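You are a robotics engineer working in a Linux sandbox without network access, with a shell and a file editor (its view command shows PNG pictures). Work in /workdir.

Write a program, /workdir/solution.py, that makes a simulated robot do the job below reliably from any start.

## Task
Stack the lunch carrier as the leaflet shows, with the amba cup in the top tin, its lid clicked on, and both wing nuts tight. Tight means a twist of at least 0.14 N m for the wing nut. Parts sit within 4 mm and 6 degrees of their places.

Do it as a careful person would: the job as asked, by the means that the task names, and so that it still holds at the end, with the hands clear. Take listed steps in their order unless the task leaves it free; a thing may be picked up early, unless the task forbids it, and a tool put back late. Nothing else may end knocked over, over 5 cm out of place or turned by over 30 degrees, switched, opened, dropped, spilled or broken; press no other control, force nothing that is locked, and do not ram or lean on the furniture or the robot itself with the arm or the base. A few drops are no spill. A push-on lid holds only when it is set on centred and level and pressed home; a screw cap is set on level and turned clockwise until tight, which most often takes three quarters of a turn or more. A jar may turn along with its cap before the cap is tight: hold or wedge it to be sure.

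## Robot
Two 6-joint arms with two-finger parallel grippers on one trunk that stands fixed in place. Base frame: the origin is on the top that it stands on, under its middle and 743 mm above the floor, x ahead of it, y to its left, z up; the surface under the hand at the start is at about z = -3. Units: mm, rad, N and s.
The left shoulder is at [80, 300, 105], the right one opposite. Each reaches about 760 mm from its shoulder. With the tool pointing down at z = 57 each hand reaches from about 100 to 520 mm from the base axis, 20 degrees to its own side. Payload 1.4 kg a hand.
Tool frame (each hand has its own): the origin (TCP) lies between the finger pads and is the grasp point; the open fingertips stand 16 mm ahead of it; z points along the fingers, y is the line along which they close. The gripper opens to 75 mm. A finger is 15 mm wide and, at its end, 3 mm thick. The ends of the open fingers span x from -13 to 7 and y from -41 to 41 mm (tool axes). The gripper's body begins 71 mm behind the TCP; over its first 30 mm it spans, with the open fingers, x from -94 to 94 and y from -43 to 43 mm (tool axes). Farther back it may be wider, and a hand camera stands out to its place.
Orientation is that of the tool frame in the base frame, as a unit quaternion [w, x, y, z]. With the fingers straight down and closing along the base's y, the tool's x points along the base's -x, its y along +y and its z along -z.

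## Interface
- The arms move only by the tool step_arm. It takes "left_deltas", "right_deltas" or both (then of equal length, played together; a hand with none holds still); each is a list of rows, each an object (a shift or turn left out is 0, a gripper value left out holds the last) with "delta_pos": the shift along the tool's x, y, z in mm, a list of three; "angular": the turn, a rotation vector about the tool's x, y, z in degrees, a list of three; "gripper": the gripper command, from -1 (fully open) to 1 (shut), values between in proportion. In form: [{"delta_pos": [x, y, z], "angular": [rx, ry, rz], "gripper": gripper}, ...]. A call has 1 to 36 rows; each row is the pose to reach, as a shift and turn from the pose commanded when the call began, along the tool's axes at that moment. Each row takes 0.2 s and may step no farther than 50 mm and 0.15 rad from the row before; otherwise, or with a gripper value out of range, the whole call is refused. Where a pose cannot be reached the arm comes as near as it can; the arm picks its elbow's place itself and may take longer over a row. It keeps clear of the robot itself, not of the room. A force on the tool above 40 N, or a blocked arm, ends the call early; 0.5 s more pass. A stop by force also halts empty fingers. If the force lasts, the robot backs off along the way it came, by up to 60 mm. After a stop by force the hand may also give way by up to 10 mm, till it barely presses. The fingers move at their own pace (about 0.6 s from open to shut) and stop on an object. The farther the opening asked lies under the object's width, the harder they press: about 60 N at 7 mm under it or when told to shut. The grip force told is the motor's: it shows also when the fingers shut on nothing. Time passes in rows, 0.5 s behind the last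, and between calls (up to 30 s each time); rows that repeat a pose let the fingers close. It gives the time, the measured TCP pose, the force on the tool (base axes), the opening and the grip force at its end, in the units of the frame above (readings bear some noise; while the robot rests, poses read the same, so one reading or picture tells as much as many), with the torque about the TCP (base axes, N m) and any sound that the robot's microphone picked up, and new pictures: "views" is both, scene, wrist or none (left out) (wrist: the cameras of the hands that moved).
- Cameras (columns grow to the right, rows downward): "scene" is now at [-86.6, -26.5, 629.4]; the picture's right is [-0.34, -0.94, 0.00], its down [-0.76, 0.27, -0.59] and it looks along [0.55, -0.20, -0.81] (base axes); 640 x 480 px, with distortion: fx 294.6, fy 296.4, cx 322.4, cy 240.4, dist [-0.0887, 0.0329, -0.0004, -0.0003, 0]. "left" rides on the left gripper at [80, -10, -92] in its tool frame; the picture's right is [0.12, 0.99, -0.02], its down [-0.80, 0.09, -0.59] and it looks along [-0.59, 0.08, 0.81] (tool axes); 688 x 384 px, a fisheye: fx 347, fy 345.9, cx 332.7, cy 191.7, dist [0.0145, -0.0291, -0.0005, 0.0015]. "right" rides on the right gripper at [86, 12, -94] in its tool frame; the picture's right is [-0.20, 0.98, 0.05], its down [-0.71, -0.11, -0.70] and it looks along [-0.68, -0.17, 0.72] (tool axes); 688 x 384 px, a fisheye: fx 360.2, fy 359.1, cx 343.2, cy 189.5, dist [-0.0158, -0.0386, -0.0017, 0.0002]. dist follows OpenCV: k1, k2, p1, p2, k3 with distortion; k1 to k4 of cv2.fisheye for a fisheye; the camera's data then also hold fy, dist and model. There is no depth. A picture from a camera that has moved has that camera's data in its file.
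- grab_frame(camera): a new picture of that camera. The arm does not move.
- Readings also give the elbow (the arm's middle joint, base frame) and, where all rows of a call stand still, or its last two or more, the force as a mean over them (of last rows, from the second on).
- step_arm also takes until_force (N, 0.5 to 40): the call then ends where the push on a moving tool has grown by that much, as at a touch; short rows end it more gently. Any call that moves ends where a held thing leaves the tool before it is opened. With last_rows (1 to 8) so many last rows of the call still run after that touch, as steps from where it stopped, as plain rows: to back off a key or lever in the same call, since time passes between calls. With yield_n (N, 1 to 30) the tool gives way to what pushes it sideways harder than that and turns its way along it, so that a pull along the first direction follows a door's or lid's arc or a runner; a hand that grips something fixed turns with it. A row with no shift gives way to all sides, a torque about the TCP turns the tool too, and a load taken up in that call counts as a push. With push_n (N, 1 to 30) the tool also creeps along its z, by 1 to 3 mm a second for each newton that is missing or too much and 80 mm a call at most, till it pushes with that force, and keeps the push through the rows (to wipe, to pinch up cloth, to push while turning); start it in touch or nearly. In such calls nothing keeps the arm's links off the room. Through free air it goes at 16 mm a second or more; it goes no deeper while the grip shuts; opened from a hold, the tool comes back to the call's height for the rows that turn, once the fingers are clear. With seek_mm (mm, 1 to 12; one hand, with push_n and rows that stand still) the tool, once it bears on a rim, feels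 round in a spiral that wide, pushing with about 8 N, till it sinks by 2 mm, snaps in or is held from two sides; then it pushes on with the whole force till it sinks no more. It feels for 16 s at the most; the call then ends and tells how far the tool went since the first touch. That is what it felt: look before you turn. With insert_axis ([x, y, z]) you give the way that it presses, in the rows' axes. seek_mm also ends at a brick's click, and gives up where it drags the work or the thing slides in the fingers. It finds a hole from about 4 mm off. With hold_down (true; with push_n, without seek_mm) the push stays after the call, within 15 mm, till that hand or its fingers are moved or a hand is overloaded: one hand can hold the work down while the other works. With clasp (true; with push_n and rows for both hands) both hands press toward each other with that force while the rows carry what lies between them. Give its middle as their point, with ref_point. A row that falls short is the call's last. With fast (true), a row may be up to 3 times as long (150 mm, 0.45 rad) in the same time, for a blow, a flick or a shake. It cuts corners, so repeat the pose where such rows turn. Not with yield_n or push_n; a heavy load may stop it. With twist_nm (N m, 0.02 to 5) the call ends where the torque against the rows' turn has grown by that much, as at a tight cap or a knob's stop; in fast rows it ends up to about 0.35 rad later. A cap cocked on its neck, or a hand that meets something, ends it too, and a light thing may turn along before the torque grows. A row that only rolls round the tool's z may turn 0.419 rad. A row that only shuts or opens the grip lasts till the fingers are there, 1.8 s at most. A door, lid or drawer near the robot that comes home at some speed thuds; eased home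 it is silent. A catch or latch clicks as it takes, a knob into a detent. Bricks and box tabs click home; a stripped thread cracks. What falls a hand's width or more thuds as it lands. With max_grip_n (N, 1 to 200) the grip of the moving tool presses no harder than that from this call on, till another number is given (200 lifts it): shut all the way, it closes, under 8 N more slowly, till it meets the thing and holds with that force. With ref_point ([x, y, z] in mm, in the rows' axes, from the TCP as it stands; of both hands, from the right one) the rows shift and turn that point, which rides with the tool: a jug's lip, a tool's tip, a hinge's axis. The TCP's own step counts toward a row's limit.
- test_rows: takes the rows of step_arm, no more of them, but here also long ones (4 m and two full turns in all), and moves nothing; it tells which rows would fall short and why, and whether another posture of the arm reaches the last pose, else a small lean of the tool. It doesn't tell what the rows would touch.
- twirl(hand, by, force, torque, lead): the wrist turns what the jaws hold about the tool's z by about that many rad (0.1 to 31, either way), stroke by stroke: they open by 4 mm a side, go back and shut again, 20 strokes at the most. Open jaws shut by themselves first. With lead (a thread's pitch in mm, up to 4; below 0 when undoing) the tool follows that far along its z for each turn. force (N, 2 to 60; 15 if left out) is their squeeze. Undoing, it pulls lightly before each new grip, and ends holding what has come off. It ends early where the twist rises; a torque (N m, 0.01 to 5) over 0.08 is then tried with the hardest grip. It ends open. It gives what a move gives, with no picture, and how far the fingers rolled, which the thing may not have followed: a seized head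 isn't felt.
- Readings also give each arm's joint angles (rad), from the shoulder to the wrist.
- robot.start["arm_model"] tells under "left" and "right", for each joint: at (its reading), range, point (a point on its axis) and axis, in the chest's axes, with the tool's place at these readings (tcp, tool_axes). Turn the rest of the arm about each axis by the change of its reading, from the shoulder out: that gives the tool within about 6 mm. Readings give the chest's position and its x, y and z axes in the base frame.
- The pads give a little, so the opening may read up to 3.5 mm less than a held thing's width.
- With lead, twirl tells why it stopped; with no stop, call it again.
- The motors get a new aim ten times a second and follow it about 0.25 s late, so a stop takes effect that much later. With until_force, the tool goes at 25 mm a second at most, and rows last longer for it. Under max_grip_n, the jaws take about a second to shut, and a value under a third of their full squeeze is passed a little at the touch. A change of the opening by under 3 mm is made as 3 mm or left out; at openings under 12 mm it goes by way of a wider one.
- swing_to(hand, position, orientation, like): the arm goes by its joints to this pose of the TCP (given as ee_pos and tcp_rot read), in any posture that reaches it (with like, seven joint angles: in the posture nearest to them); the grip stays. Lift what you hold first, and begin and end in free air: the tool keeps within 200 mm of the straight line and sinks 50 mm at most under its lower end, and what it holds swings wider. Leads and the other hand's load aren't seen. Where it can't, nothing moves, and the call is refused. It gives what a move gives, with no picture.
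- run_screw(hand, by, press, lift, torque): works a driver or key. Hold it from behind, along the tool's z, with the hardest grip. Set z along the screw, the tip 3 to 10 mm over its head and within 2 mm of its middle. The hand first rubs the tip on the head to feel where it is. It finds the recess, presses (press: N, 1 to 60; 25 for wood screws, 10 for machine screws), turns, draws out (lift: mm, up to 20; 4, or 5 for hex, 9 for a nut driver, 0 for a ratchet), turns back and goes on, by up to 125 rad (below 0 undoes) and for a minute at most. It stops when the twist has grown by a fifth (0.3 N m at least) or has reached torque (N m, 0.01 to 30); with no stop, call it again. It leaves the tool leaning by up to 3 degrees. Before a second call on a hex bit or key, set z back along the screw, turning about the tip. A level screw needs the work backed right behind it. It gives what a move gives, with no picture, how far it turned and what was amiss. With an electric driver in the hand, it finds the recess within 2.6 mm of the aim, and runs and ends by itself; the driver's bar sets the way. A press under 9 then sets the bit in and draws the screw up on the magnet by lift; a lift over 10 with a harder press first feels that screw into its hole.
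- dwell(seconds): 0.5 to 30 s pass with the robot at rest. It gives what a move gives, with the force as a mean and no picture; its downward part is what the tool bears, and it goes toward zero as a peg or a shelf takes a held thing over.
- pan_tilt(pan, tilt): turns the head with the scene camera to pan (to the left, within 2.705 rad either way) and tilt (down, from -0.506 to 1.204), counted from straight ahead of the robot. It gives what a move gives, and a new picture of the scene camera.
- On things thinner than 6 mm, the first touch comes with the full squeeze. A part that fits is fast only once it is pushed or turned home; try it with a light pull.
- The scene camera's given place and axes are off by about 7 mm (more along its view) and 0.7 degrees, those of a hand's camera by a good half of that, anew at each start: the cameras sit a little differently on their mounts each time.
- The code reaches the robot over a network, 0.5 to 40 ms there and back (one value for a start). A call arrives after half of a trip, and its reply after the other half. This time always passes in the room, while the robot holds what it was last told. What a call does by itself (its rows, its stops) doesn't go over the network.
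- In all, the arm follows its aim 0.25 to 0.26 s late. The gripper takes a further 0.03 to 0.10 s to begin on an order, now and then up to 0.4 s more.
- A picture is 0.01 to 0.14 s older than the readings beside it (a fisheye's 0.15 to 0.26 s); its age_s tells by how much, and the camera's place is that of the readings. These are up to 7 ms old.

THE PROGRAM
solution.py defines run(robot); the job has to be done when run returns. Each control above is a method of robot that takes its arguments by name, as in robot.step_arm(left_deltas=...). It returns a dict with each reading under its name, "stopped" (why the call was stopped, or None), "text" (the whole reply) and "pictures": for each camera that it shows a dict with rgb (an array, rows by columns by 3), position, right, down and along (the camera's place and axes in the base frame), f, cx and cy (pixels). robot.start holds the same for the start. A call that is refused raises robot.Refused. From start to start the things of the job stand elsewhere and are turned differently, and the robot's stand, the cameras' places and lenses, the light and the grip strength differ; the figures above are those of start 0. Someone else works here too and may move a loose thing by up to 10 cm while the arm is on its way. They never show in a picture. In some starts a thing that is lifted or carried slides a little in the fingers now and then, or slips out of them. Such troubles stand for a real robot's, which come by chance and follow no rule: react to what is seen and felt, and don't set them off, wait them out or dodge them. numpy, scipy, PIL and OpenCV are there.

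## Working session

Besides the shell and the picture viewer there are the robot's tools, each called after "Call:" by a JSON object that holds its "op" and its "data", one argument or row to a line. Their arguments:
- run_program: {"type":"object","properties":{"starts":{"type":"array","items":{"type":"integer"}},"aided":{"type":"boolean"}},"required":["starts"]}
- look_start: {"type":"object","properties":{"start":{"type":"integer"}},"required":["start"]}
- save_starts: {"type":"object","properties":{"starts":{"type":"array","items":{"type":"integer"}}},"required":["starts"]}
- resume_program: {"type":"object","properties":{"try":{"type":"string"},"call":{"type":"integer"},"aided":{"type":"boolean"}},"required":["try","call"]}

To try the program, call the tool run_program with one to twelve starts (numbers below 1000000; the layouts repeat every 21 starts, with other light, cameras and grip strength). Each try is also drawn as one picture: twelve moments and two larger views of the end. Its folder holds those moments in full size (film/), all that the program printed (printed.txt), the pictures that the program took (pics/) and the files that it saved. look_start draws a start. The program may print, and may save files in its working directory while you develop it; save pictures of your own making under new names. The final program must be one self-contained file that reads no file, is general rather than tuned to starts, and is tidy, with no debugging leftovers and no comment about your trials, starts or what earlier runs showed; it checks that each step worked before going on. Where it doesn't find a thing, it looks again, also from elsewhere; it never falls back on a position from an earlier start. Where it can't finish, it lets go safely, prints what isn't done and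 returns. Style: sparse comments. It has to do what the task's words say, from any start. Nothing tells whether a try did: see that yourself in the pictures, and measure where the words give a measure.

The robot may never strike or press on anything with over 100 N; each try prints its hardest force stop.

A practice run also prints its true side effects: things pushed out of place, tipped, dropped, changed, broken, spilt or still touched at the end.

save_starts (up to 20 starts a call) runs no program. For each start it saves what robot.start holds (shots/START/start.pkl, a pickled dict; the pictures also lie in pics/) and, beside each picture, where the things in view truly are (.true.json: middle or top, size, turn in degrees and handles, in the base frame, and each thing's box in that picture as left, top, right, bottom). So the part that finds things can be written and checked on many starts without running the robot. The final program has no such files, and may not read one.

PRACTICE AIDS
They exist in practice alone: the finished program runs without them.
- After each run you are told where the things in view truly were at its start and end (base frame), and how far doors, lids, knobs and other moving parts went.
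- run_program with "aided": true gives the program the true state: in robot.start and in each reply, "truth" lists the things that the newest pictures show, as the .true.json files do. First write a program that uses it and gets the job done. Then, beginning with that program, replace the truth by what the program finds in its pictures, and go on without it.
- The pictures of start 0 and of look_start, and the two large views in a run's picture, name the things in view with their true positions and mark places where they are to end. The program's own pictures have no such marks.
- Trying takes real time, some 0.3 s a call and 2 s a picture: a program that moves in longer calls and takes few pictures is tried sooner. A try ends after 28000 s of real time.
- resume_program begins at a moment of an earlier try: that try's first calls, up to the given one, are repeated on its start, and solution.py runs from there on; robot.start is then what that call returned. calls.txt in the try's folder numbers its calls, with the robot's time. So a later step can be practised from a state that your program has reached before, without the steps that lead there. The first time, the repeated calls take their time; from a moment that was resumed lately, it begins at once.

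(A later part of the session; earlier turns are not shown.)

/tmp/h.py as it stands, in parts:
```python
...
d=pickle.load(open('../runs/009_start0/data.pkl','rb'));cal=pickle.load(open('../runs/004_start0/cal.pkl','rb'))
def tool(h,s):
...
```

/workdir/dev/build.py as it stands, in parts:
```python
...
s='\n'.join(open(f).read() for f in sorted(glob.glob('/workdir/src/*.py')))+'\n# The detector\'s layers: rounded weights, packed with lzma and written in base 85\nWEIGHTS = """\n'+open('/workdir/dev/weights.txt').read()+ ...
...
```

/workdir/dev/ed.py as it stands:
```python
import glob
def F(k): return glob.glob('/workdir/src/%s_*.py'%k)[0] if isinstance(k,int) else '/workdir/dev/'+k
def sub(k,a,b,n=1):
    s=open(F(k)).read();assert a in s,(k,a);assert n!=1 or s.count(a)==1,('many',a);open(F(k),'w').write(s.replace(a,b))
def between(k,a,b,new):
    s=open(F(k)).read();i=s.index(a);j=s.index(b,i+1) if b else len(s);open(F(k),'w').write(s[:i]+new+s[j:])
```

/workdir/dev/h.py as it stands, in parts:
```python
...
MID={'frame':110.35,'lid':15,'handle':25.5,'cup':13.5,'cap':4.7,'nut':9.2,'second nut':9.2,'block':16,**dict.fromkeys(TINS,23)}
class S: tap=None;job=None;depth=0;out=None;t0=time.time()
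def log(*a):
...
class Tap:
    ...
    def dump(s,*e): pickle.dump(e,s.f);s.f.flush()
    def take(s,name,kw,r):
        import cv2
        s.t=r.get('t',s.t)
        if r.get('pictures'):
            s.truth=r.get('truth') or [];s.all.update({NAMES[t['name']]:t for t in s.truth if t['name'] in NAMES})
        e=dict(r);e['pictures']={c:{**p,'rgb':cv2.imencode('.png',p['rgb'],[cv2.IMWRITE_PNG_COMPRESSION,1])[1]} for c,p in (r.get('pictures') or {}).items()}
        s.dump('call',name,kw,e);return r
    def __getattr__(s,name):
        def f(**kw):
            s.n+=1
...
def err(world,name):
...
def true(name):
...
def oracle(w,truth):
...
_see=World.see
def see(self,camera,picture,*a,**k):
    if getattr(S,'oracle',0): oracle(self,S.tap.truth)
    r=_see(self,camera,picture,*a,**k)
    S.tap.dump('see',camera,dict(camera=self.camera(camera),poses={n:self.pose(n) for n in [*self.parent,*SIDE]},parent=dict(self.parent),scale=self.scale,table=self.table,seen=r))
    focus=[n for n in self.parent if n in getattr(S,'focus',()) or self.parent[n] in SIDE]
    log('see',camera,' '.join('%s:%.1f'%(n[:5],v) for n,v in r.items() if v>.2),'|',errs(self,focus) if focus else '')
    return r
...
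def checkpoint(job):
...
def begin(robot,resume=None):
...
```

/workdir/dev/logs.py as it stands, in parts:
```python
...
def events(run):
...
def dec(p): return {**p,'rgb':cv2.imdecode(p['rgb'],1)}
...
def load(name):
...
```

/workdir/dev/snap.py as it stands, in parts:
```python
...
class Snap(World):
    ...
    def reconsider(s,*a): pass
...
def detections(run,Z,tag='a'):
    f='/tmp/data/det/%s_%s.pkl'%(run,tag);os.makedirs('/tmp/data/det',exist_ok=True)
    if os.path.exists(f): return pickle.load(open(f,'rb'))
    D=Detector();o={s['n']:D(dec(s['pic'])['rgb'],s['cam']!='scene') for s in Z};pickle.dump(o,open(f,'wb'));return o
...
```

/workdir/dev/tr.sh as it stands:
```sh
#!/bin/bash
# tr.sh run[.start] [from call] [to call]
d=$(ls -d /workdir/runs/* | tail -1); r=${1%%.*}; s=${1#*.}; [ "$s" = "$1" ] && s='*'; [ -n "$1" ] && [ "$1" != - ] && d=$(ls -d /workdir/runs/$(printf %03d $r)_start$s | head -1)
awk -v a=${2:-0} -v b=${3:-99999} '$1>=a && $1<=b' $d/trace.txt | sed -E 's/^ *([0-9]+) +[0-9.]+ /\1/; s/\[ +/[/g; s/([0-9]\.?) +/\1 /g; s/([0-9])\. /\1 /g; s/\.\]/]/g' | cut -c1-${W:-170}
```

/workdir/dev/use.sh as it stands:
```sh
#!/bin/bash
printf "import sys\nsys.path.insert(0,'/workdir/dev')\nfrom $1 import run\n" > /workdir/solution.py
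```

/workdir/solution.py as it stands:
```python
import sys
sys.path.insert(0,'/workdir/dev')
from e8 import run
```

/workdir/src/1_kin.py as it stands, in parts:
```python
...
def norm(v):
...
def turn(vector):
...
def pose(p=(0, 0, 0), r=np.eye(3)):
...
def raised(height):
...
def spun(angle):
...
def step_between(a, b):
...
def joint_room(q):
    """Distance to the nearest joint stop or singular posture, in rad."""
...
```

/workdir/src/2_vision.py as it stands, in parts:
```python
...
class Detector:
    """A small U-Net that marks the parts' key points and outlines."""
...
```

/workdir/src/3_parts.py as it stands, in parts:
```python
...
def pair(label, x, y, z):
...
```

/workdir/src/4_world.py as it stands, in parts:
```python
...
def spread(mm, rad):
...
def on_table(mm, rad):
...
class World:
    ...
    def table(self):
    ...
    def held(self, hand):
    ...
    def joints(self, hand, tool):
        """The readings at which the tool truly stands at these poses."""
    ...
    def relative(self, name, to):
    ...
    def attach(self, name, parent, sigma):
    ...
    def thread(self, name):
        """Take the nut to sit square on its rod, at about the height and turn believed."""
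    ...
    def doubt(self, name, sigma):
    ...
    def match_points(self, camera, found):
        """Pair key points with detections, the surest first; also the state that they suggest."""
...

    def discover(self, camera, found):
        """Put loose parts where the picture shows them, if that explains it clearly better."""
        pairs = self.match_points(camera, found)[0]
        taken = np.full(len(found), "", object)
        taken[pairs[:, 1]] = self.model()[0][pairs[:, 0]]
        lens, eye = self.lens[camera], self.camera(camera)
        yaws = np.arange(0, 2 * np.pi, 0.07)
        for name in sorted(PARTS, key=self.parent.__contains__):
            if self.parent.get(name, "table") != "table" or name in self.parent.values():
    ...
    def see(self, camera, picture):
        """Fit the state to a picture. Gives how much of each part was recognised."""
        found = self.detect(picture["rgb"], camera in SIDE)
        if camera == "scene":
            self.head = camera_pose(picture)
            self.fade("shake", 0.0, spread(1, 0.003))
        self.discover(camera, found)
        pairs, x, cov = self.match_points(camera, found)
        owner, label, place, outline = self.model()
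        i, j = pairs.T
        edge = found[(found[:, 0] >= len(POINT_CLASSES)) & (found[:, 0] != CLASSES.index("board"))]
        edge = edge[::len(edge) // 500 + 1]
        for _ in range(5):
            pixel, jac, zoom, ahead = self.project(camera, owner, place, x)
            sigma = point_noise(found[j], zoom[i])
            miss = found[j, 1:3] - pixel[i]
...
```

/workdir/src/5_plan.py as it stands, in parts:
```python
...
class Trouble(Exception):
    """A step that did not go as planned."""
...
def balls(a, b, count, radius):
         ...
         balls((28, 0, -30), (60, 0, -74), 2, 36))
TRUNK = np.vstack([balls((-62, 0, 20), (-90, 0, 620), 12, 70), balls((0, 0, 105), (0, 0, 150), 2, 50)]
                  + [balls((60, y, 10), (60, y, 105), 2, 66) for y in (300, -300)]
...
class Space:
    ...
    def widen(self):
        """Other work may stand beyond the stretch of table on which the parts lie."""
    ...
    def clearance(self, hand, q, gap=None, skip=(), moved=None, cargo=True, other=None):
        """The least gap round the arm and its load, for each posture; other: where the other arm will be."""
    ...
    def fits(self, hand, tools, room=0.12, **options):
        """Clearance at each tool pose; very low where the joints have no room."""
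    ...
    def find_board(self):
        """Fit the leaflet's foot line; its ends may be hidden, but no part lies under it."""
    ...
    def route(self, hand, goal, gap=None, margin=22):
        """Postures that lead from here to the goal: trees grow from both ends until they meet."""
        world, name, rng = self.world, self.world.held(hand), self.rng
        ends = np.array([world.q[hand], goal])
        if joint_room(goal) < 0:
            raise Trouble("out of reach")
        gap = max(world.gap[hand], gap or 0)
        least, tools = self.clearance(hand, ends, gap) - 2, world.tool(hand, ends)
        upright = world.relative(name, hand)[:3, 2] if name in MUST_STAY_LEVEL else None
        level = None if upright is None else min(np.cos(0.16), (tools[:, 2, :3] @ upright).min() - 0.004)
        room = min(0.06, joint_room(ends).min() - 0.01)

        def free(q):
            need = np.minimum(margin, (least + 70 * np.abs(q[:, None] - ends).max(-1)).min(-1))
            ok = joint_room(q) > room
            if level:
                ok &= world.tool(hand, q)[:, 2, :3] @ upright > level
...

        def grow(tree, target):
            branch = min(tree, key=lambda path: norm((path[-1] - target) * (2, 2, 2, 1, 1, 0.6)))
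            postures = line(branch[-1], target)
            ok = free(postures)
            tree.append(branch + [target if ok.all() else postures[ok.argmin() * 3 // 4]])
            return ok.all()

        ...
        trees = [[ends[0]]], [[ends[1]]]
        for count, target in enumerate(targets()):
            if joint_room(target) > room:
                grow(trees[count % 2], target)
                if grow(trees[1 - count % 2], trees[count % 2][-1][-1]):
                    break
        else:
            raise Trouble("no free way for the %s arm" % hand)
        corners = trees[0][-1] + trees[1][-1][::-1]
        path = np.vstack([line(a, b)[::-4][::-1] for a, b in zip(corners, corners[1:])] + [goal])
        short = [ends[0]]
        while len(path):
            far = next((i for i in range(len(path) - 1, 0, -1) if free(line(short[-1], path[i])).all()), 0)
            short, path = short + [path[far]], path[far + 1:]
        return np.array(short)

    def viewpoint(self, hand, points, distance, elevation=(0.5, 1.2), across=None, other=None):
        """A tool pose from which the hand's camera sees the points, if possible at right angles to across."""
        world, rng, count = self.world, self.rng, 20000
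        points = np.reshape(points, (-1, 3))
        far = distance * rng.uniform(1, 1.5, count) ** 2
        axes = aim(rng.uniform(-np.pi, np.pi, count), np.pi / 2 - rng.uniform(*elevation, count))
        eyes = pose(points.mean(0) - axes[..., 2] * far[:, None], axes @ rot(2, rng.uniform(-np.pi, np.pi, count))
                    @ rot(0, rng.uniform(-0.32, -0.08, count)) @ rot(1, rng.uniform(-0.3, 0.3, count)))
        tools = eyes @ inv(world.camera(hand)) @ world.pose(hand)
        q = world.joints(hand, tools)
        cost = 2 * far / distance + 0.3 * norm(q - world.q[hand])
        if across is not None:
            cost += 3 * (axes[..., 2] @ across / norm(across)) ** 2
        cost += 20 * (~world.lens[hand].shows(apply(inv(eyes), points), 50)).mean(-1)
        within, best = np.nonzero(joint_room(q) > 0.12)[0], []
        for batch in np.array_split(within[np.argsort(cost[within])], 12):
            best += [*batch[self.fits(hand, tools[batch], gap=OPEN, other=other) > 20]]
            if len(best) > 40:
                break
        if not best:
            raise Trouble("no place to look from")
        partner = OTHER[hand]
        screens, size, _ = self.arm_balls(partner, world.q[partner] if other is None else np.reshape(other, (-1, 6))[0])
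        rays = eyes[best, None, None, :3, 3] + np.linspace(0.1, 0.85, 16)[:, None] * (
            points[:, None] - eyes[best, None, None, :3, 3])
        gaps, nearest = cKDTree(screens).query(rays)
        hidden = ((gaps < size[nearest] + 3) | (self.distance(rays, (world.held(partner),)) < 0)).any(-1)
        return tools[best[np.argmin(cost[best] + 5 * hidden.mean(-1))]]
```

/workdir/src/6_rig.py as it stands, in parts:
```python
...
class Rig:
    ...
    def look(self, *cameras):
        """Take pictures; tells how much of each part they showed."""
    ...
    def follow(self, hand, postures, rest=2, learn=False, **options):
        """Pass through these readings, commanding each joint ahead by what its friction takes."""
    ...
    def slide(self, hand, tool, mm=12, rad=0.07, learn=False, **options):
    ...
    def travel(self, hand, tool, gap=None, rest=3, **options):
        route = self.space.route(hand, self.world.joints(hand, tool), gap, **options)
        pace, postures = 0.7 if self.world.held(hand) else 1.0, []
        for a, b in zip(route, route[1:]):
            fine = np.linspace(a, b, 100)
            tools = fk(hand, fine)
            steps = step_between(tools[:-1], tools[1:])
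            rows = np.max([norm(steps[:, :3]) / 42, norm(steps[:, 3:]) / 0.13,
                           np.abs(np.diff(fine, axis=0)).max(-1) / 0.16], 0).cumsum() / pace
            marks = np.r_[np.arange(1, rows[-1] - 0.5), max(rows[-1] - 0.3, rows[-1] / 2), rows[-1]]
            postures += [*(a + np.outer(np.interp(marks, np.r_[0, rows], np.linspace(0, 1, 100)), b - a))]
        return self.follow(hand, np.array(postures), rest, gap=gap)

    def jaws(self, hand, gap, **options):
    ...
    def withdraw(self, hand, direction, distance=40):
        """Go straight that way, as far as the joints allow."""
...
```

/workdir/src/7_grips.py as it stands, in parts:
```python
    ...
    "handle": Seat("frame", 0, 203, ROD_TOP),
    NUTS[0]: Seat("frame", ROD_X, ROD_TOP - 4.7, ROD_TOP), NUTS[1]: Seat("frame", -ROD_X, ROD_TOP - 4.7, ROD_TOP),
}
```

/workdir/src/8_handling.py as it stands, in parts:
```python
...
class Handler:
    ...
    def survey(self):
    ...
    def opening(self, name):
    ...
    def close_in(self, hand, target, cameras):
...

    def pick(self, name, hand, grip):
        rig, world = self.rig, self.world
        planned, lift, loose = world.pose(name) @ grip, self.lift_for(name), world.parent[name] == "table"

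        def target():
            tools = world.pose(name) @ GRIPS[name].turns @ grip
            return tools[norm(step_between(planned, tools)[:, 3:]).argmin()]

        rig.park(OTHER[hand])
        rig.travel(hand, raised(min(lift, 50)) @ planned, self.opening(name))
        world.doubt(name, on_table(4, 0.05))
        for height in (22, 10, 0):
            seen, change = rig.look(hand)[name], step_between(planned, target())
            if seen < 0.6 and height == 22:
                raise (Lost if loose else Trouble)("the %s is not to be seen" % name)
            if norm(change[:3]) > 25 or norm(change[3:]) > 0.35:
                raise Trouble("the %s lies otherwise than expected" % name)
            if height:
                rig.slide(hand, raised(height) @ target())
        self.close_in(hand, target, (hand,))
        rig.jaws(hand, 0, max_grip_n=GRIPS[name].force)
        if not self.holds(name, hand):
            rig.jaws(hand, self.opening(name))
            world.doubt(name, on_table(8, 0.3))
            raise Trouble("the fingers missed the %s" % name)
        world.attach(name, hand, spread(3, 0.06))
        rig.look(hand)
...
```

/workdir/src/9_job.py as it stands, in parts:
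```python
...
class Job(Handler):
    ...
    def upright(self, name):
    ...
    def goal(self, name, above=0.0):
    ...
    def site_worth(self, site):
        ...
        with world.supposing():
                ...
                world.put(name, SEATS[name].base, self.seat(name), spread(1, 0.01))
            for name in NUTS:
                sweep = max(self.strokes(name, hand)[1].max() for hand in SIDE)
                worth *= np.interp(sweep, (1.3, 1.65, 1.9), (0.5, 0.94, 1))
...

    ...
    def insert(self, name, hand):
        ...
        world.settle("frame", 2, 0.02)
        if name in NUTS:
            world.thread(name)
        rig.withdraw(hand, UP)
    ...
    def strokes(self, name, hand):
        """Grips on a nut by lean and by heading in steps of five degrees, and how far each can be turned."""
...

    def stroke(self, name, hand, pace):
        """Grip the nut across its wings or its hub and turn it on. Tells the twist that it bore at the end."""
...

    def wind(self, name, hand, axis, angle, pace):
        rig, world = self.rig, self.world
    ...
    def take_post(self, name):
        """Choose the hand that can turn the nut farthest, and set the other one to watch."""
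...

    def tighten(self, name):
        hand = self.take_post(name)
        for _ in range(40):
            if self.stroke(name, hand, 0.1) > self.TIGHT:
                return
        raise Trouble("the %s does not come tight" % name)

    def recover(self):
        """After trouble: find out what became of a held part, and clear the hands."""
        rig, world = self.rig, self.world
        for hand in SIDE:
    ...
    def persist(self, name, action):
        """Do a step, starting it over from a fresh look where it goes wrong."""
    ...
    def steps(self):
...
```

```bash
cd /workdir/dev; grep -n "board\|corner" synth.py | cut -c1-260; ls -la /tmp/data/logs | awk '{print $5/1e6, $9}' | tail -60 | tr '\n' ' '; cat net.py | head -70
```

```text
28: cupwall=((.55,.56,.55),.5,.5),amba=((.62,.22,.03),0,1.),yellow=((.9,.52,.03),0,.4),brass=((.85,.45,.1),1,.6),blockwood=((.38,.22,.08),0,.2),dark=((.045,.045,.05),0,.3),white=((.8,.8,.8),0,.3),board=((.6,.6,.58),0,.1),
30:def board(w,h):
31:    y=.59*h;P=[Hull([[x,yy+d,z] for x in(-w/2,w/2) for yy,z in((0,0),(y,h)) for d in(0,3)],'board'),Hull([[x,yy,z] for x in(-w*.4,w*.4) for yy,z in((12,0),(y*.7+5,h*.7),(195,0))],'inner')]
32:    K=[('corner',[s*w/2,yy,z],[[s*(w/2-a),yy+.59*b*u-.3,z+b*u] for a,b in((3,3),(12,3),(3,12))],30) for s in(1,-1) for yy,z,u in((0,0,1),(y,h,-1))]
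33:    return P,K,[('board',np.linspace([-w/2,-.3,.5],[w/2,-.3,.5],100),3)]
93:    TH.append(Thing('board',board(bw,bw*.632),B));TH[-1].w=bw
121:    ao=U(.25,.75);tw=rot(2,rng.choice([0,np.pi/2])+rng.normal()*.1).astype(F4);tp=U(25,70);tc=U(.1,.42);off=U(0,999,3).astype(F4);leaf=LEAF[rng.integers(2)];bd=[t for t in TH if t.name=='board'][0];lid=[t for t in TH if t.name=='lid'][0];wx=U(600,800);dull
136:        j=S('board')
0  0.004096 . 0.004096 .. 9.56561 013_start0.pkl 8.04023 014_start0.pkl 15.8863 015_start0.pkl 9.96575 016_start0.pkl 9.51426 017_start21.pkl 70.1689 017_start4.pkl 8.57206 017_start42.pkl 0.464019 018_start4.pkl 0.770271 019_start4.pkl 15.2623 020_start21.pkl 19.1261 020_start5.pkl 1.01395 021_start5.pkl 1.0163 022_start5.pkl 22.6871 023_start5.pkl 29.5525 024_start1.pkl 13.028 024_start12.pkl 46.2661 024_start4.pkl 135.502 025_start11.pkl 141.495 025_start13.pkl 25.7812 025_start2.pkl """Small U-Net in numpy with manual gradients."""
import numpy as np
from scipy.linalg.blas import sgemm
F4=np.float32
NP,NC=21,6;NO=NP+NC
CH=[20,40,56,56,48];ENC=[1,2,2,2,1];DEC=[0,2,1,1];HID=80
def shapes():
    S={'in':(48,CH[0])}
    for l,c in enumerate(CH):
        if l: S['d%d'%l]=(4*CH[l-1],c)
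        for i in range(ENC[l]): S['e%d%d'%(l,i)]=(9*c,c)
    for l in(3,2,1):
        S['u%d'%l]=(CH[l+1],4*CH[l])
        for i in range(DEC[l]): S['f%d%d'%(l,i)]=(9*CH[l],CH[l])
    S['h']=(CH[1],HID);S['heat']=(HID,NO);S['off']=(HID,3*NO)
    return S
S=shapes();SIZE=sum((a+1)*b for a,b in S.values())
def views(flat):
    W={};i=0
    for n,(a,b) in S.items(): W[n]=flat[i:i+(a+1)*b].reshape(a+1,b);i+=(a+1)*b
    return W
def init(flat):
    rng=np.random.default_rng(0)
    for n,w in views(flat).items():
        w[:-1]=rng.normal(size=w[:-1].shape)*(2/(len(w)-1))**.5*dict(e=.3,f=.3,u=.4).get(n[0],1);w[-1]=0
        if n in('heat','off'): w*=.05
        if n=='heat': w[-1]=-5
class G:
    def __init__(s,n,h,w,c):
        s.m=n*(h+1)*(w+1);s.buf=np.zeros((s.m+2*w+4,c),F4);s.b=s.buf[w+2:w+2+s.m];s.g=s.b.reshape(n,h+1,w+1,c);s.v=s.g[:,:h,:w];s.dim=n,h,w,c
        s.sh=[s.buf[a*(w+1)+b:][:s.m].T for a in range(3) for b in range(3)]
    def pad(s): s.g[:,-1]=0;s.g[:,:,-1]=0
class Net:
    def __init__(s,flat,bn=False): s.W=views(flat);s.pool={};s.bn=bn;s.st={};s.run={}
    def act(s,n,y):
        y.pad()
        if s.bn:
            b,h,w,c=y.dim;cnt=b*h*w;z=s.get('z'+n,y.dim);Y=y.b.reshape(-1,(w+1)*c);Z=z.b.reshape(Y.shape);m=(np.ones(len(Y),F4)@Y).reshape(-1,c).sum(0)/cnt
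            v=np.maximum(np.einsum('ij,ij->j',Y,Y).reshape(-1,c).sum(0)/cnt-m*m,0);r=1/np.sqrt(v+1e-3);np.subtract(Y,np.tile(m,w+1),out=Z);np.multiply(Z,np.tile(r,w+1),out=Y);Y+=np.tile(s.W[n][-1],w+1);y.pad()
            s.st[n]=r,z;new=np.array([m,v,s.W[n][-1]]);s.run[n]=.99*s.run.get(n,new)+.01*new
        np.maximum(y.b,0,out=y.b);return y
    def unact(s,n,g):
        r,z=s.st[n];b,h,w,c=g.dim;cnt=b*h*w;Y=g.b.reshape(-1,(w+1)*c);Z=z.b.reshape(Y.shape);m=(np.ones(len(Y),F4)@Y).reshape(-1,c).sum(0)
        Z*=np.tile(np.einsum('ij,ij->j',Y,Z).reshape(-1,c).sum(0)*r*r/cnt,w+1);Y-=Z;Y-=np.tile(m/cnt,w+1);Y*=np.tile(r,w+1);g.pad();return m
    def folded(s):
        flat=np.concatenate([w.ravel() for w in s.W.values()]);W=views(flat)
        for n,(m,v,b) in s.run.items():
            w=W[n];r=1/np.sqrt(v+1e-3);c=len(r);w[:-1]*=r;w[-1]+=(b-m)*r
            if n[0] in'ef': w[4*c:5*c]+=np.diag(r-1)
        return flat
    def get(s,key,dim):
        g=s.pool.get(key)
        if g is None or g.dim!=dim: g=s.pool[key]=G(*dim)
        return g
    def conv(s,n,x):
        w=s.W[n];c=x.dim[3];y=s.get(n,x.dim);np.add(x.b,w[-1],out=y.b);o=y.b.T
        for k in range(9): sgemm(1.,w[k*c:k*c+c].T,x.sh[k],1.,o,overwrite_c=1)
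        s.act(n,y);s.tape.append(('c',n,x,y));return y
    def lin(s,n,a,dim):
        w=s.W[n];y=s.get(n,dim);o=a@w[:-1];np.add(o.reshape(dim),w[-1],out=y.v);return s.act(n,y)
    def forward(s,im):
        n,h,w,_=im.shape;s.tape=[];p=np.pad(im,((0,0),(1,1),(1,1),(0,0)),mode='edge');st=p.strides
        a=np.lib.stride_tricks.as_strided(p,(n,h//2,w//2,4,12),(st[0],2*st[1],2*st[2],st[1],st[3])).reshape(-1,48)
        x=s.lin('in',a,(n,h//2,w//2,CH[0]));s.tape.append(('i','in',a,x));skip=[]
        for l,c in enumerate(CH):
            if l:
                _,h,w,c0=x.dim;a=x.v.reshape(n,h//2,2,w//2,2*c0).transpose(0,1,3,2,4).reshape(-1,4*c0);y=s.lin('d%d'%l,a,(n,h//2,w//2,c));s.tape.append(('d','d%d'%l,(a,x),y));x=y
            for i in range(ENC[l]): x=s.conv('e%d%d'%(l,i),x)
            skip.append(x)
        for l in(3,2,1):
```

```bash
cd /workdir/dev; cat > /tmp/p.py <<'EOF'
from ed import *
sub(5,"balls((0, 0, 105), (0, 0, 150), 2, 50)","balls((0, 0, 105), (0, 0, 155), 2, (50, 63))")
sub(7,"ROD_TOP - 4.7","214.5",0)
sub(4,'''    def discover(self''','''    def reconsider(self, camera, found):
        """Allow that an arm, a held part or the frame has jumped, if that explains the picture clearly better."""
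        def explained():
            return found[self.match_points(camera, found)[0][:, 1], 3].sum()

        suspects = [(name, spread(8, 0.25)) for name, parent in self.parent.items() if parent in SIDE]
        suspects += [((camera, "drift"), np.full(6, 0.02))] * (camera in SIDE)
        suspects += [("frame", on_table(40, 0.3))] * ("frame" in self.parent.values())
        best = explained() + 1.5, None
        for suspect in suspects:
            if best[0] < found[found[:, 0] < len(POINT_CLASSES), 3].sum():
                with self.supposing():
                    self.doubt(*suspect)
                    best = max(best, (explained(), suspect), key=lambda pair: pair[0])
        if best[1]:
            self.doubt(*best[1])

    def discover(self''')
sub(4,'''        self.discover(camera, found)
''','''        self.reconsider(camera, found)
        self.discover(camera, found)
''')
sub(8,'''    def pick(self''','''    def approach(self, name, hand, tool, distance):
        """From where to come to a grip: along the fingers, which keeps the part in view, or else more from above."""
        ways = np.linspace(-tool[:3, 2], UP, 4)
        path = pose(np.multiply.outer((0.3 * distance, 0.6 * distance, distance), ways)) @ tool
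        return ways[np.minimum(self.space.fits(hand, path, 0.03, gap=self.opening(name)).min(0), 8).argmax()]

    def pick(self''')
sub(8,'''        rig.travel(hand, raised(min(lift, 50)) @ planned, self.opening(name))''','''        way = self.approach(name, hand, planned, min(lift, 50))
        rig.travel(hand, pose(min(lift, 50) * way) @ planned, self.opening(name))''')
sub(8,"rig.slide(hand, raised(height) @ target())","rig.slide(hand, pose(height * way) @ target())")
between(9,"    def stroke(self","    def wind(",'''    def stroke(self, name, hand, wary):
        """Grip the nut across its wings or its hub and turn it on. Tells whether it came tight."""
        rig, world = self.rig, self.world
        grips, sweeps = (table[:, ::18] for table in self.strokes(name, hand))
        best = np.unravel_index((sweeps - 0.02 * np.arange(len(sweeps))[:, None]).argmax(), sweeps.shape)
        grip, angle = grips[best], sweeps[best]
        cameras = (hand, OTHER[hand]) if wary else (hand,)
        rig.travel(hand, raised(16) @ self.upright(name) @ grip, self.STROKE_GAP, margin=5)
        if wary:
            rig.look(*cameras)
        self.close_in(hand, lambda: self.upright(name) @ grip, cameras)
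        if rig.jaws(hand, 0, max_grip_n=200) < 7:
            rig.jaws(hand, self.STROKE_GAP)
            rig.withdraw(hand, UP, 16)
            raise Trouble("the fingers missed the %s" % name)
        axis = self.upright(name)
        world.attach(name, hand, spread(1.5, 0.1))
        tight = self.wind(name, hand, axis, angle)
        world.thread(name)
        rig.follow(hand, world.q[hand][None])
        rig.jaws(hand, self.STROKE_GAP)
        rig.withdraw(hand, UP, 16)
        world.doubt("frame", on_table(3, 0.04))
        rig.look(hand, OTHER[hand])
        return tight

''')
sub(9,"def wind(self, name, hand, axis, angle, pace):","def wind(self, name, hand, axis, angle, pace=0.1):")
between(9,"    def tighten(self","    def recover(",'''    def tighten(self, name):
        hand = self.take_post(name)
        for count in range(40):
            if self.strokes(name, hand)[1][:, ::18].max() < 0.3:
                raise Trouble("no room to turn the %s" % name)
            if self.stroke(name, hand, count < 2):
                return
        raise Trouble("the %s does not come tight" % name)

''')
sub(9,'''        for name in NUTS:
            yield "tightening''','''            if name in NUTS:
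                yield "tightening''')
sub('h.py','''    r=_see(self,camera,picture,*a,**k)
''','''    r=_see(self,camera,picture,*a,**k);S.inner-=1
''')
sub('h.py','''    if getattr(S,'oracle',0): oracle(self,S.tap.truth)
''','''    S.inner+=1
    if S.oracle: oracle(self,S.tap.truth)
''')
sub('h.py','''    return r
World.see=see
''','''    if S.oracle: r={n:max(v,1.6*(err(self,n) is not None)) for n,v in r.items()}
    return r
World.see=see
def op(name):
    f=getattr(World,name)
    def g(self,*a):
        if S.tap and not S.inner: S.tap.dump('op',name,() if name=='read' else a)
        if S.tap and S.inner==1 and not S.oracle and name in('doubt','lay') and sys._getframe(1).f_code.co_name in('reconsider','discover'): log('JUMP',a[0],a[1][:2] if name=='lay' else '')
        S.inner+=1
        try: return f(self,*a)
        finally: S.inner-=1
    setattr(World,name,g)
for n in 'read attach thread settle doubt forget lay put'.split(): op(n)
_sup=World.supposing
@contextmanager
def supposing(self):
    S.inner+=1
    with _sup(self): yield
    S.inner-=1
World.supposing=supposing
''')
sub('h.py',"class S: tap=None;","class S: oracle=0;inner=0;tap=None;")
sub('h.py',"QUIET={","QUIET={'approach',")
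EOF
python3 /tmp/p.py 2>&1 || PYTHONPATH=. python3 /tmp/p.py
cat > e8.py <<'EOF'
from h import *
def wind(self,name,hand,axis,angle):
    rig,w=self.rig,self.world;T0=w.pose(hand)
    def go(a,b,**k):
        tools=axis@spun(-np.linspace(a,b,int((b-a)/.1)+2)[1:])@inv(axis)@T0
        r=rig.follow(hand,w.joints(hand,tools),**k);got=-step_between(T0,w.pose(hand))[5]
        log('TELL %.2f lag %.0f'%(self.turned[name]+got,(b-got)*1e3),np.array(r[hand+'_moment'])*100,r[hand+'_contact_force'],(w.q[hand]-ik(hand,rig.command[hand]))*1e3,'gap',w.gap[hand]);return r,got
    done=0
    if not getattr(S,'hi',0) and (name=='nut' or self.turned[name]<29):
        r,done=go(0,angle,twist_nm=.08)
        if r['stopped']: S.stops=getattr(S,'stops',0)+1
    while done<angle-.04:
        r,got=go(done,done+.04);done+=.04
        if r[hand+'_moment'][2]>.24:
            S.hi=getattr(S,'hi',0)+1
            if S.hi%3==0: rig.look(OTHER[hand]);log('TRUE',true(name),true('frame'))
            if S.hi>20 or r[hand+'_moment'][2]>S.limit: S.hi=0;return True
        else: S.hi=0
    self.turned[name]+=done
    return False
Job.wind=wind
@guarded
def run(robot):
    S.oracle=1;job=begin(robot);w=job.world;start=int(S.tap.run.split('start')[1]);S.limit=(.35,.5,1.2)[start%3]
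    job.survey()
    for text,name,action in job.steps():
        S.focus=(name,'frame');job.persist(name,action);checkpoint(job);log('DONE',text,true(name),true('frame'));print('%s:%d/%d'%(name[:3],S.tap.n,job.setbacks),end=' ')
    job.recover()
EOF
python3 - <<'EOF'
from ed import *
sub('h.py',"            s.n+=1\n","            s.n+=1\n            if s.n>1700 or os.path.exists('/tmp/data/STOP'): raise SystemError('call limit')\n")
EOF
python3 build.py; ./use.sh e8; free -m; tail -2 ../train_b.log; tail -2 ../train_a.log
```

```text
Traceback (most recent call last):
  File "/tmp/p.py", line 1, in <module>
    from ed import *
ModuleNotFoundError: No module named 'ed'
392076
               total        used        free      shared  buff/cache   available
Mem:            3984         574        1459          17        2202        3409
Swap:              0           0           0
0.19 step 12282 heat 0.568 curve 0.307 pt 1.81 cv 0.81
0.20 step 12500 heat 0.562 curve 0.296 pt 1.81 cv 0.80
0.91 step 7378 heat 0.493 curve 0.235 pt 1.69 cv 0.75
0.99 step 7967 heat 0.465 curve 0.221 pt 1.63 cv 0.73
```

```bash
cd /workdir/dev; sed -i 's/if s.n>1700 or/if s.n>int(open("\/tmp\/data\/LIMIT").read()) or/' h.py; echo 110 > /tmp/data/LIMIT
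```

```text
(no output)
```

Call:
{"op": "run_program", "data": {
  "starts": [3],
  "aided": true
}}

```text
start 3: the program ran to its end; ended at 157 s after 110 calls; force stops 0; side effects: tiffin stew is still touched; picture: runs/026_start3/film.png
truly, at the start (base frame, mm): carrier frame middle [440.0, -236.0, 98.0], turned -106.0 degrees; red stew tin middle [460.0, -409.0, 13.0], turned 99.0 degrees; green dolma tin middle [384.0, -39.0, 13.0], turned -110.0 degrees; blue rice tin middle [472.0, 162.0, 13.0], turned 23.0 degrees; cream salad tin middle [138.0, 70.0, 13.0], turned -75.0 degrees; amba cup middle [347.0, -517.0, 4.0], turned 157.0 degrees; steel carrier lid middle [250.0, -122.0, 6.0], turned -96.0 degrees; carrier handle middle [244.0, -325.0, 16.0], turned 107.0 degrees; yellow cup lid middle [655.0, -697.0, -4.0], turned 33.0 degrees; wing nut middle [622.0, -646.0, -3.0], turned 176.0 degrees; wing nut middle [625.0, -437.0, -3.0], turned 27.0 degrees; peg block middle [504.0, -576.0, 12.0], turned -53.0 degrees
truly, at the end (base frame, mm): carrier frame middle [296.0, 88.0, 98.0], turned -24.0 degrees; red stew tin middle [297.0, 88.0, 151.0], turned 156.0 degrees; green dolma tin middle [384.0, -39.0, 13.0], turned -110.0 degrees; blue rice tin middle [472.0, 162.0, 13.0], turned 23.0 degrees; cream salad tin middle [138.0, 70.0, 13.0], turned -75.0 degrees; amba cup middle [347.0, -517.0, 4.0], turned 157.0 degrees; steel carrier lid middle [250.0, -122.0, 6.0], turned -96.0 degrees; carrier handle middle [244.0, -325.0, 16.0], turned 107.0 degrees; wing nut middle [625.0, -437.0, -3.0], turned 27.0 degrees; lunch carrier leaflet middle [664.0, -158.0, 134.0], turned -79.0 degrees
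fra:38/0   File "/workdir/dev/sol.py", line 1477, in insert
  File "/workdir/dev/sol.py", line 935, in look
  File "/workdir/dev/h.py", line 28, in f
SystemError: call limit
calls 111 cpu 36 real 178
```

```bash
cd /workdir/dev; W=130 ./tr.sh 26 | grep -v "slide\|nudge\|gaze" | head -90
```

```text
0survey
0.sweep
1...see scene frame:2.8 red:1.5 green:3.1 blue:1.6 cream:3.9 cup:0.4 lid:1.6 handl:2.6 nut:1.9 secon:1.3 | 
2...see scene frame:2.8 red:1.9 green:3.3 blue:2.5 cream:4.1 cup:0.7 lid:1.6 handl:2.2 nut:0.6 secon:1.5 | 
3...see scene frame:3.8 red:1.9 green:3.0 blue:2.7 cream:4.5 cup:1.2 lid:1.7 handl:2.4 nut:1.2 secon:1.0 | 
4...see scene frame:0.6 green:3.0 blue:3.0 cream:4.0 lid:2.2 | 
4.anchor left
6.see left blue:2.4 | 
6.anchor right
8.see right frame:2.4 red:0.2 cup:1.8 handl:1.3 secon:1.1 | 
8.travel left T[250 480 230]/-137 rest=1
9.travel right T[250 -480 230]/137 rest=1
10.sweep
11...see scene frame:3.0 red:1.4 green:3.2 blue:1.6 cream:3.7 lid:1.6 handl:2.7 nut:0.8 secon:1.8 | 
12...see scene frame:2.8 red:1.9 green:3.1 blue:2.1 cream:4.1 cup:1.3 lid:1.7 handl:2.1 nut:0.6 secon:1.7 | 
13...see scene frame:3.8 red:1.7 green:2.9 blue:2.6 cream:4.4 cup:1.1 cap:0.3 lid:1.8 handl:2.4 nut:0.9 secon:1.0 | 
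14...see scene frame:0.6 green:3.6 blue:2.6 cream:3.7 lid:2.0 | 
14steps
14 -> <generator object Job.steps at 0x7ff7d2d
14persist frame fn
14.face [439.6 -235.9 -8.9]
15...see scene frame:3.8 red:1.2 green:3.7 blue:2.6 cream:4.5 cup:1.1 lid:1.6 handl:2.2 nut:0.7 | frame[-0.5 -0.2 -0.2 -0.1]
15.place_frame
15..free_places frame [320 0] 200
15.. -> A(57, 4, 4)
15..shift frame A(40, 4, 4) A(40,)
15...pick frame right T[64 -4 84]/-105
15....travel right T[379 -272 93]/147 39.4
17....see right frame:0.7 red:2.0 secon:1.5 | frame[-0.1 -0 -0.2 -0 ]
19....see right red:1.3 secon:0.5 | frame[-0.1 -0 -0.2 -0 ]
21....see right frame:0.3 red:0.8 secon:1.2 | frame[-0.1 -0 -0.2 -0 ]
21....close_in right fn (right)
23.....see right red:0.8 secon:1.0 | frame[-0.1 0 -0.2 -0 ]
25.....see right red:0.7 secon:1.9 | frame[-0.1 0 -0.3 -0 ]
25....jaws right 0 max_grip_n=200
26.... -> 5.2
27....see right red:0.8 secon:1.9 | frame[-0 0 -0 0]
29....see right red:2.0 nut:0.8 | frame[0 0 -0 0]
29...set_down frame right T[297 90 -9]/-24
29....best_turn frame right T[297 90 -9]/-24 A(2, 4, 4) (0,50)
29.... -> T[0 0 0]/0
29....travel right T[355 62 126]/-125
31....see right frame:1.3 green:2.0 blue:2.0 | frame[0 -0.1 -0.1 -0 ]
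33....see right frame:2.0 green:2.0 blue:2.0 | frame[0.1 -0.1 -0.1 -0 ]
34....release frame right table
35.....jaws right 35.4
36..... -> 35.2
36....withdraw right [-0.6 -0.7 0.4]
38....see right frame:2.0 green:2.0 blue:2.0 | frame[-0 -0.1 -0.3 -0 ]
38CHECKPOINT
38DONE standing the frame within reach [([297.0, 87.0, 98.0], -24.0, 0)] [([297.0, 87.0, 98.0], -24.0, 0)]
38persist red fn
38.face [460.1 -408.5 -9.4]
39...see scene frame:3.8 blue:2.6 cream:4.5 lid:1.4 handl:2.3 nut:0.8 secon:1.4 | frame[-0.2 -0 -0.4 -0.2] red[0.2 0.4 -0.1 -0.3]
39.stack red
39..take red {}
39...pick red right T[-34 41 49]/45
39....travel right T[402 -432 81]/144 24.9
41....see right red:2.2 cup:2.5 nut:0.6 secon:1.5 | frame[-0.2 -0 -0.4 -0.2] red[0.2 0.2 -0.2 -0.1]
43....see right red:2.0 cup:2.0 nut:0.7 | frame[-0.3 -0 -0.4 -0.2] red[0.2 0.2 -0.3 -0.1]
45....see right red:2.0 cup:2.3 nut:0.7 | frame[-0.3 -0 -0.4 -0.2] red[0.3 0.3 -0.3 -0.1]
45....close_in right fn (right)
47.....see right red:2.0 cup:1.9 nut:0.7 | frame[-0.3 -0 -0.4 -0.2] red[0.3 0.3 -0.4 -0.1]
49.....see right red:2.0 cup:1.7 nut:0.4 | frame[-0.3 -0 -0.4 -0.2] red[0.3 0.3 -0.4 -0.1]
51.....see right red:2.0 cup:1.7 nut:0.6 | frame[-0.3 -0 -0.5 -0.2] red[0.3 0.4 -0.5 -0.1]
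51....jaws right 0 max_grip_n=200
52.... -> 4
53....see right red:2.0 cup:1.7 | frame[-0.3 -0 -0.4 -0.2] red[-0.1 -0.1 -0.3 0 ]
55....see right red:2.0 cup:1.9 | frame[-0.3 -0 -0.5 -0.2] red[0.1 -0.1 0.3 -0 ]
55.. -> right
55..face [296.8 87 -3.4]
56....see scene frame:3.8 red:1.5 green:3.4 blue:2.4 cream:4.6 cup:1.0 lid:1.7 handl:2.5 secon:1.8 | frame[-0.3 -0 -0.5 -0.4] red[
56..insert red right
56...present red right
56....best_turn red right T[297 87 -3]/-24 A(2, 4, 4) (0,90.3,201)
56.... -> T[0 0 0]/180
56....travel right T[312 37 247]/-155
56.....TROUBLE no free way for the right arm
56.recover
56..put_aside red right
56...free_places red [457.7 -408.4] 300
56... -> A(300, 4, 4)
56...set_down red right T[418 -411 -9]/120
56....best_turn red right T[418 -411 -9]/120 A(2, 4, 4) (0,50)
56.... -> T[0 0 0]/0
56....travel right T[401 -461 91]/169
58....see right red:2.0 cup:2.2 nut:0.9 | frame[-0.4 -0 -0.5 -0.4] red[-0.1 0.1 -0.1 -0 ]
60....see right red:2.0 cup:2.8 | frame[-0.3 -0 -0.4 -0.4] red[-0.2 0.1 -0.4 0 ]
61....release red right table
62.....jaws right 20.9
```

```bash
cd /workdir/dev; cat view.py; python3 view.py 26 2 0 17 19 23 29 2>&1 | tail -3
```

```text
"""view.py RUN COLS MODE(m model,d detections,- none; z = zoom on centre) calls..."""
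from logs import *
from mont import mont
from a4 import drawdet
Z=shots(sys.argv[1]);mode=sys.argv[3];D=Detector();o=[]
want=[]
for a in sys.argv[4:]:
    if ':' in a: a=[int(x) for x in a.split(':')];want+=[s for s in Z if a[0]<=s['n']<=a[1]][::a[2] if len(a)>2 else 1]
    else: want+=[min(Z,key=lambda s:abs(s['n']-int(a)))]
for s in want:
    p=dec(s['pic']);im=p['rgb'].copy();L=Lens(p);fl=s['cam']!='scene';V=inv(s['camera']);z=2 if 'z' in mode else 1
    im=drawdet(im,D(im,fl) if 'd' in mode else np.zeros((0,5)));im=cv2.resize(im,None,fx=z,fy=z,interpolation=cv2.INTER_CUBIC)
    im=(255*(im/255)**.75).astype(np.uint8)
    def px(P):
        u=L.pixel(P);return (((L.size-1-u if fl else u)+.5)*z-.5)
    if 'm' in mode:
        for n,T in s['poses'].items():
            if n in SIDE: g=s['reply'][n+'_finger_gap'];M=np.array([(1,k*(g/2+1.3),15.5) for k in(1,-1)]);lines=[]
            else: M=np.array([q for _,q in PARTS[n].marks])*s['scale'];lines=PARTS[n].lines
            P=apply(V@T,M)
            for u in px(P[L.shows(P)]): cv2.circle(im,(u*16).astype(int),32,(0,0,255),1,cv2.LINE_AA,4)
            for _,l in lines:
                P=apply(V@T,l[::2]*s['scale'])
                for u in px(P[L.shows(P)]): cv2.circle(im,(u*16).astype(int),6,(0,255,0),-1,cv2.LINE_AA,4)
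    if z>1:
        H,W=p['rgb'].shape[:2];c=np.array([W,H]);foc=os.environ.get('F');foc=foc or next((n for n,q in s['parent'].items() if q in SIDE),s['cam'] if fl else None)
        if foc in s['poses']: c=px(apply(V@s['poses'][foc],[0,0,10.]))
        x,y=np.clip(c-[W/2,H/2],0,[W,H]).astype(int);im=im[y:y+H,x:x+W]
        if 'c' in mode: im=im[:,(W-344)//2:(W+344)//2]
    im=np.ascontiguousarray(im);cv2.putText(im,'%d %s'%(s['n'],s['cam']),(4,16),0,.55,(0,255,255));o.append(im)
mont(o,int(sys.argv[2]),'/workdir/m1.png')
```

View /workdir/m1.png

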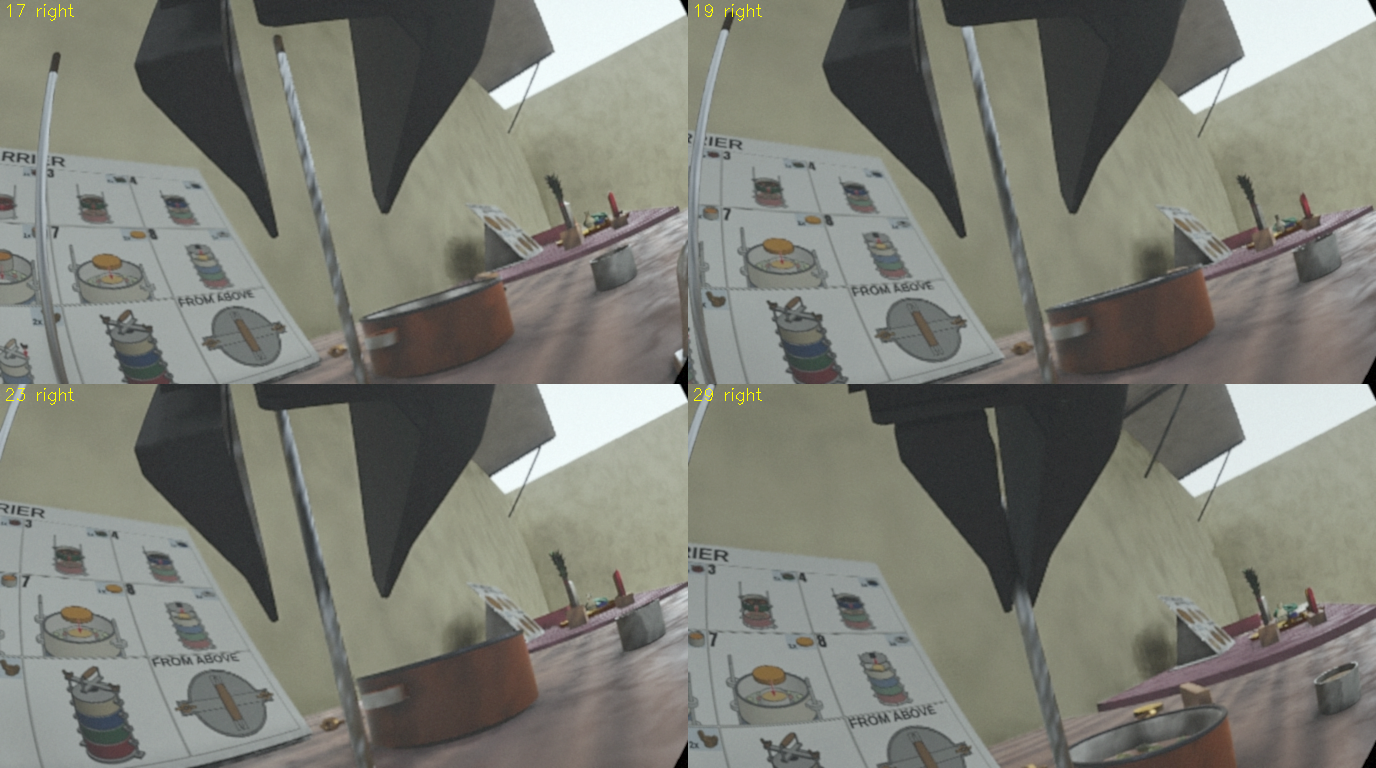

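```bash
cd /workdir/dev; cat > replay.py <<'EOF'
"""Re-runs the filter over a logged run. replay(run, until, oracle) yields (n, world, event)."""
from logs import *
import h,types,hashlib
from h import S
TAG=hashlib.md5(WEIGHTS.encode()).hexdigest()[:6]
class Cache:
    def __init__(s,run):
        s.f='/tmp/data/det/%s_%s.pkl'%(os.path.basename(path(run))[:-4],TAG);s.d=pickle.load(open(s.f,'rb')) if os.path.exists(s.f) else {};s.D=Detector();s.new=0
    def get(s,n,cam,pic):
        if n not in s.d: s.d[n]=s.D(dec(pic)['rgb'],cam!='scene').astype(np.float32);s.new+=1
        return s.d[n].astype(float)
    def save(s):
        if s.new: pickle.dump(s.d,open(s.f,'wb'));s.new=0
def replay(run,until=1e9,oracle=0,out=os.devnull):
    tap=S.tap=types.SimpleNamespace(n=-1,t=0,truth=[],dump=lambda *a:None);S.out=open(out,'w');S.oracle=oracle;C=Cache(run);S.inner=0
    try:
        for e in events(run):
            if e[0]=='call':
                if tap.n>=until: break
                tap.n+=1;r=e[3];tap.t=r.get('t',0)
                if r['pictures']: tap.truth=r.get('truth') or []
                if tap.n==0:
                    job=Job(types.SimpleNamespace(start={**r,'pictures':{c:dec(p) for c,p in r['pictures'].items()}}));w=job.world
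                    w.detect=lambda *a:C.get(tap.n,e[1],r['pictures'][e[1]])
            elif e[0]=='op':
                try: getattr(w,e[1])(*((r,) if e[1]=='read' else e[2]))
                except KeyError: pass
            elif e[0]=='see':
                seen=w.see(e[1],r['pictures'][e[1]])
                if tap.n in(4,14): job.space.find_board();job.space.widen()
                yield tap.n,job,e,seen
    finally: C.save()
def at(run,n,oracle=1):
    for _,job,_,_ in replay(run,n,oracle): pass
    return job
EOF
cat > /tmp/t.py <<'EOF'
from replay import *
import time
job=at('26',56);w=job.world;sp=job.space;hand='right'
entry=job.entry('red')
print(w.q[hand],joint_room(w.q[hand]))
for spin in GRIPS['red'].seat_turns:
    T=job.goal('red',entry+20)@spin@w.relative(hand,'red');q=w.joints(hand,T);print(T[:3,3],q,joint_room(q))
    if joint_room(q)>0:
        print(sp.clearance(hand,np.array([w.q[hand],q])))
        for i in range(4):
            t=time.time()
            try: print(len(sp.route(hand,q)),time.time()-t)
            except Trouble as e: print(e,time.time()-t)
EOF
export PYTHONPATH=/workdir/dev; python3 /tmp/t.py;  W=130 ./tr.sh 26 62 | grep -v "slide\|nudge\|gaze\|see" | head -50
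```

```text
62.....jaws right 20.9
63..... -> 20.8
63....withdraw right [0 0 1]
65..travel right T[250 -480 230]/137 rest=1
66..sweep
70.face [417.1 -410.1 -9.1]
71.stack red
71..take red {}
71...pick red right T[-34 41 49]/45
71....travel right T[371 -453 81]/165 24.9
77....close_in right fn (right)
81....jaws right 0 max_grip_n=200
82.... -> 4
85.. -> right
85..face [296.7 87.1 -3.3]
86..insert red right
86...present red right
86....best_turn red right T[297 87 -3]/-24 A(2, 4, 4) (0,90.2,200)
86.... -> T[0 0 0]/180
86....travel right T[311 37 246]/-157
87....watch right [[237.8 114.2 204.2] [355.5 60.2 204.2]] A(4, 4, 4) (0.25,0.7)
87.....travel left T[278 163 266]/-166 75
91... -> fn
91...align red right fn 0.8
103...entered red right fn
105... -> TrueTraceback (most recent call last):
  File "/tmp/t.py", line 1, in <module>
    from replay import *
  File "/workdir/dev/replay.py", line 2, in <module>
    from logs import *
  File "/workdir/dev/logs.py", line 2, in <module>
    import pickle,glob,cv2,sys
ModuleNotFoundError: No module named 'cv2'
```

```bash
cd /workdir/dev; python3 - < /tmp/t.py
```

```text
[-0.4  0.1  0.4 -1.1 -0.1 -0.2] 0.7417198124425681
[281.6 137.2 246.9] [nan nan nan nan nan nan] -1.0
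[311.9  36.9 246.9] [ 1.   0.3 -0.6 -0.3 -0.3 -0.5] 0.25215617245973265
[49.9  8.1]
no free way for the right arm 5.8484206199646
5 2.3712503910064697
no free way for the right arm 6.099534273147583
3 2.1252408027648926
```

```bash
cd /workdir/dev; python3 - <<'EOF'
from ed import *
between(5,"        upright = world.relative(name, hand)","        def grow(",'''        level = name in MUST_STAY_LEVEL
        room = min(0.06, joint_room(ends).min() - 0.01)

        def free(q):
            need = np.minimum(margin, (least + 70 * np.abs(q[:, None] - ends).max(-1)).min(-1))
            ok = joint_room(q) > room
            if ok.any():
                ok[ok] = self.clearance(hand, q[ok], gap) >= need[ok]
            return ok

        def line(a, b):
            q = np.linspace(a, b, int(np.abs(a - b).max() / 0.03) + 3)
            if not level:
                return q
            path = fk(hand, q)
            up = path[:, 2, :3]
            return ik(hand, path @ pose(r=turn(np.cross(np.linspace(up[0], up[-1], len(q)), up))))

''')
between(5,"        corners = trees[0][-1]","    def viewpoint",'''        corners = trees[0][-1] + trees[1][-1][::-1]
        path, legs = np.vstack([line(a, b) for a, b in zip(corners, corners[1:])]), []
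        while len(path) > 1:
            far = next((i for i in range(len(path) - 1, 4, -4) if free(line(path[0], path[i])).all()), 0)
            legs.append(line(path[0], path[far]) if far else path[:5])
            path = path[far or 4:]
        return legs

''')
sub(5,'"""Postures that lead from here to the goal: trees','"""The legs of a way to the goal, as postures: trees')
between(6,"        route = self.space.route","        return self.follow(hand, np.array(postures)",'''        pace, postures = 0.7 if self.world.held(hand) else 1.0, []
        for leg in self.space.route(hand, self.world.joints(hand, tool), gap, **options):
            tools = fk(hand, leg)
            steps = step_between(tools[:-1], tools[1:])
            rows = np.max([norm(steps[:, :3]) / 42, norm(steps[:, 3:]) / 0.13,
                           np.abs(np.diff(leg, axis=0)).max(-1) / 0.16], 0).cumsum() / pace
            marks = np.r_[np.arange(1, rows[-1] - 0.5), max(rows[-1] - 0.3, rows[-1] / 2), rows[-1]]
            postures += zip(*(np.interp(marks, np.r_[0, rows], joint) for joint in leg.T))
''')
EOF
python3 build.py; sed -i 's/range(4)/range(8)/' /tmp/t.py; python3 - < /tmp/t.py
```

```text
391940
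[-0.4  0.1  0.4 -1.1 -0.1 -0.2] 0.7417198124425681
[281.6 137.2 246.9] [nan nan nan nan nan nan] -1.0
[311.9  36.9 246.9] [ 1.   0.3 -0.6 -0.3 -0.3 -0.5] 0.25215617245973265
[49.9  8.1]
no free way for the right arm 6.324234485626221
no free way for the right arm 6.212677717208862
2 1.9769446849822998
4 0.8024201393127441
3 2.0657694339752197
3 4.557058811187744
no free way for the right arm 5.5629637241363525
no free way for the right arm 5.555951833724976
```

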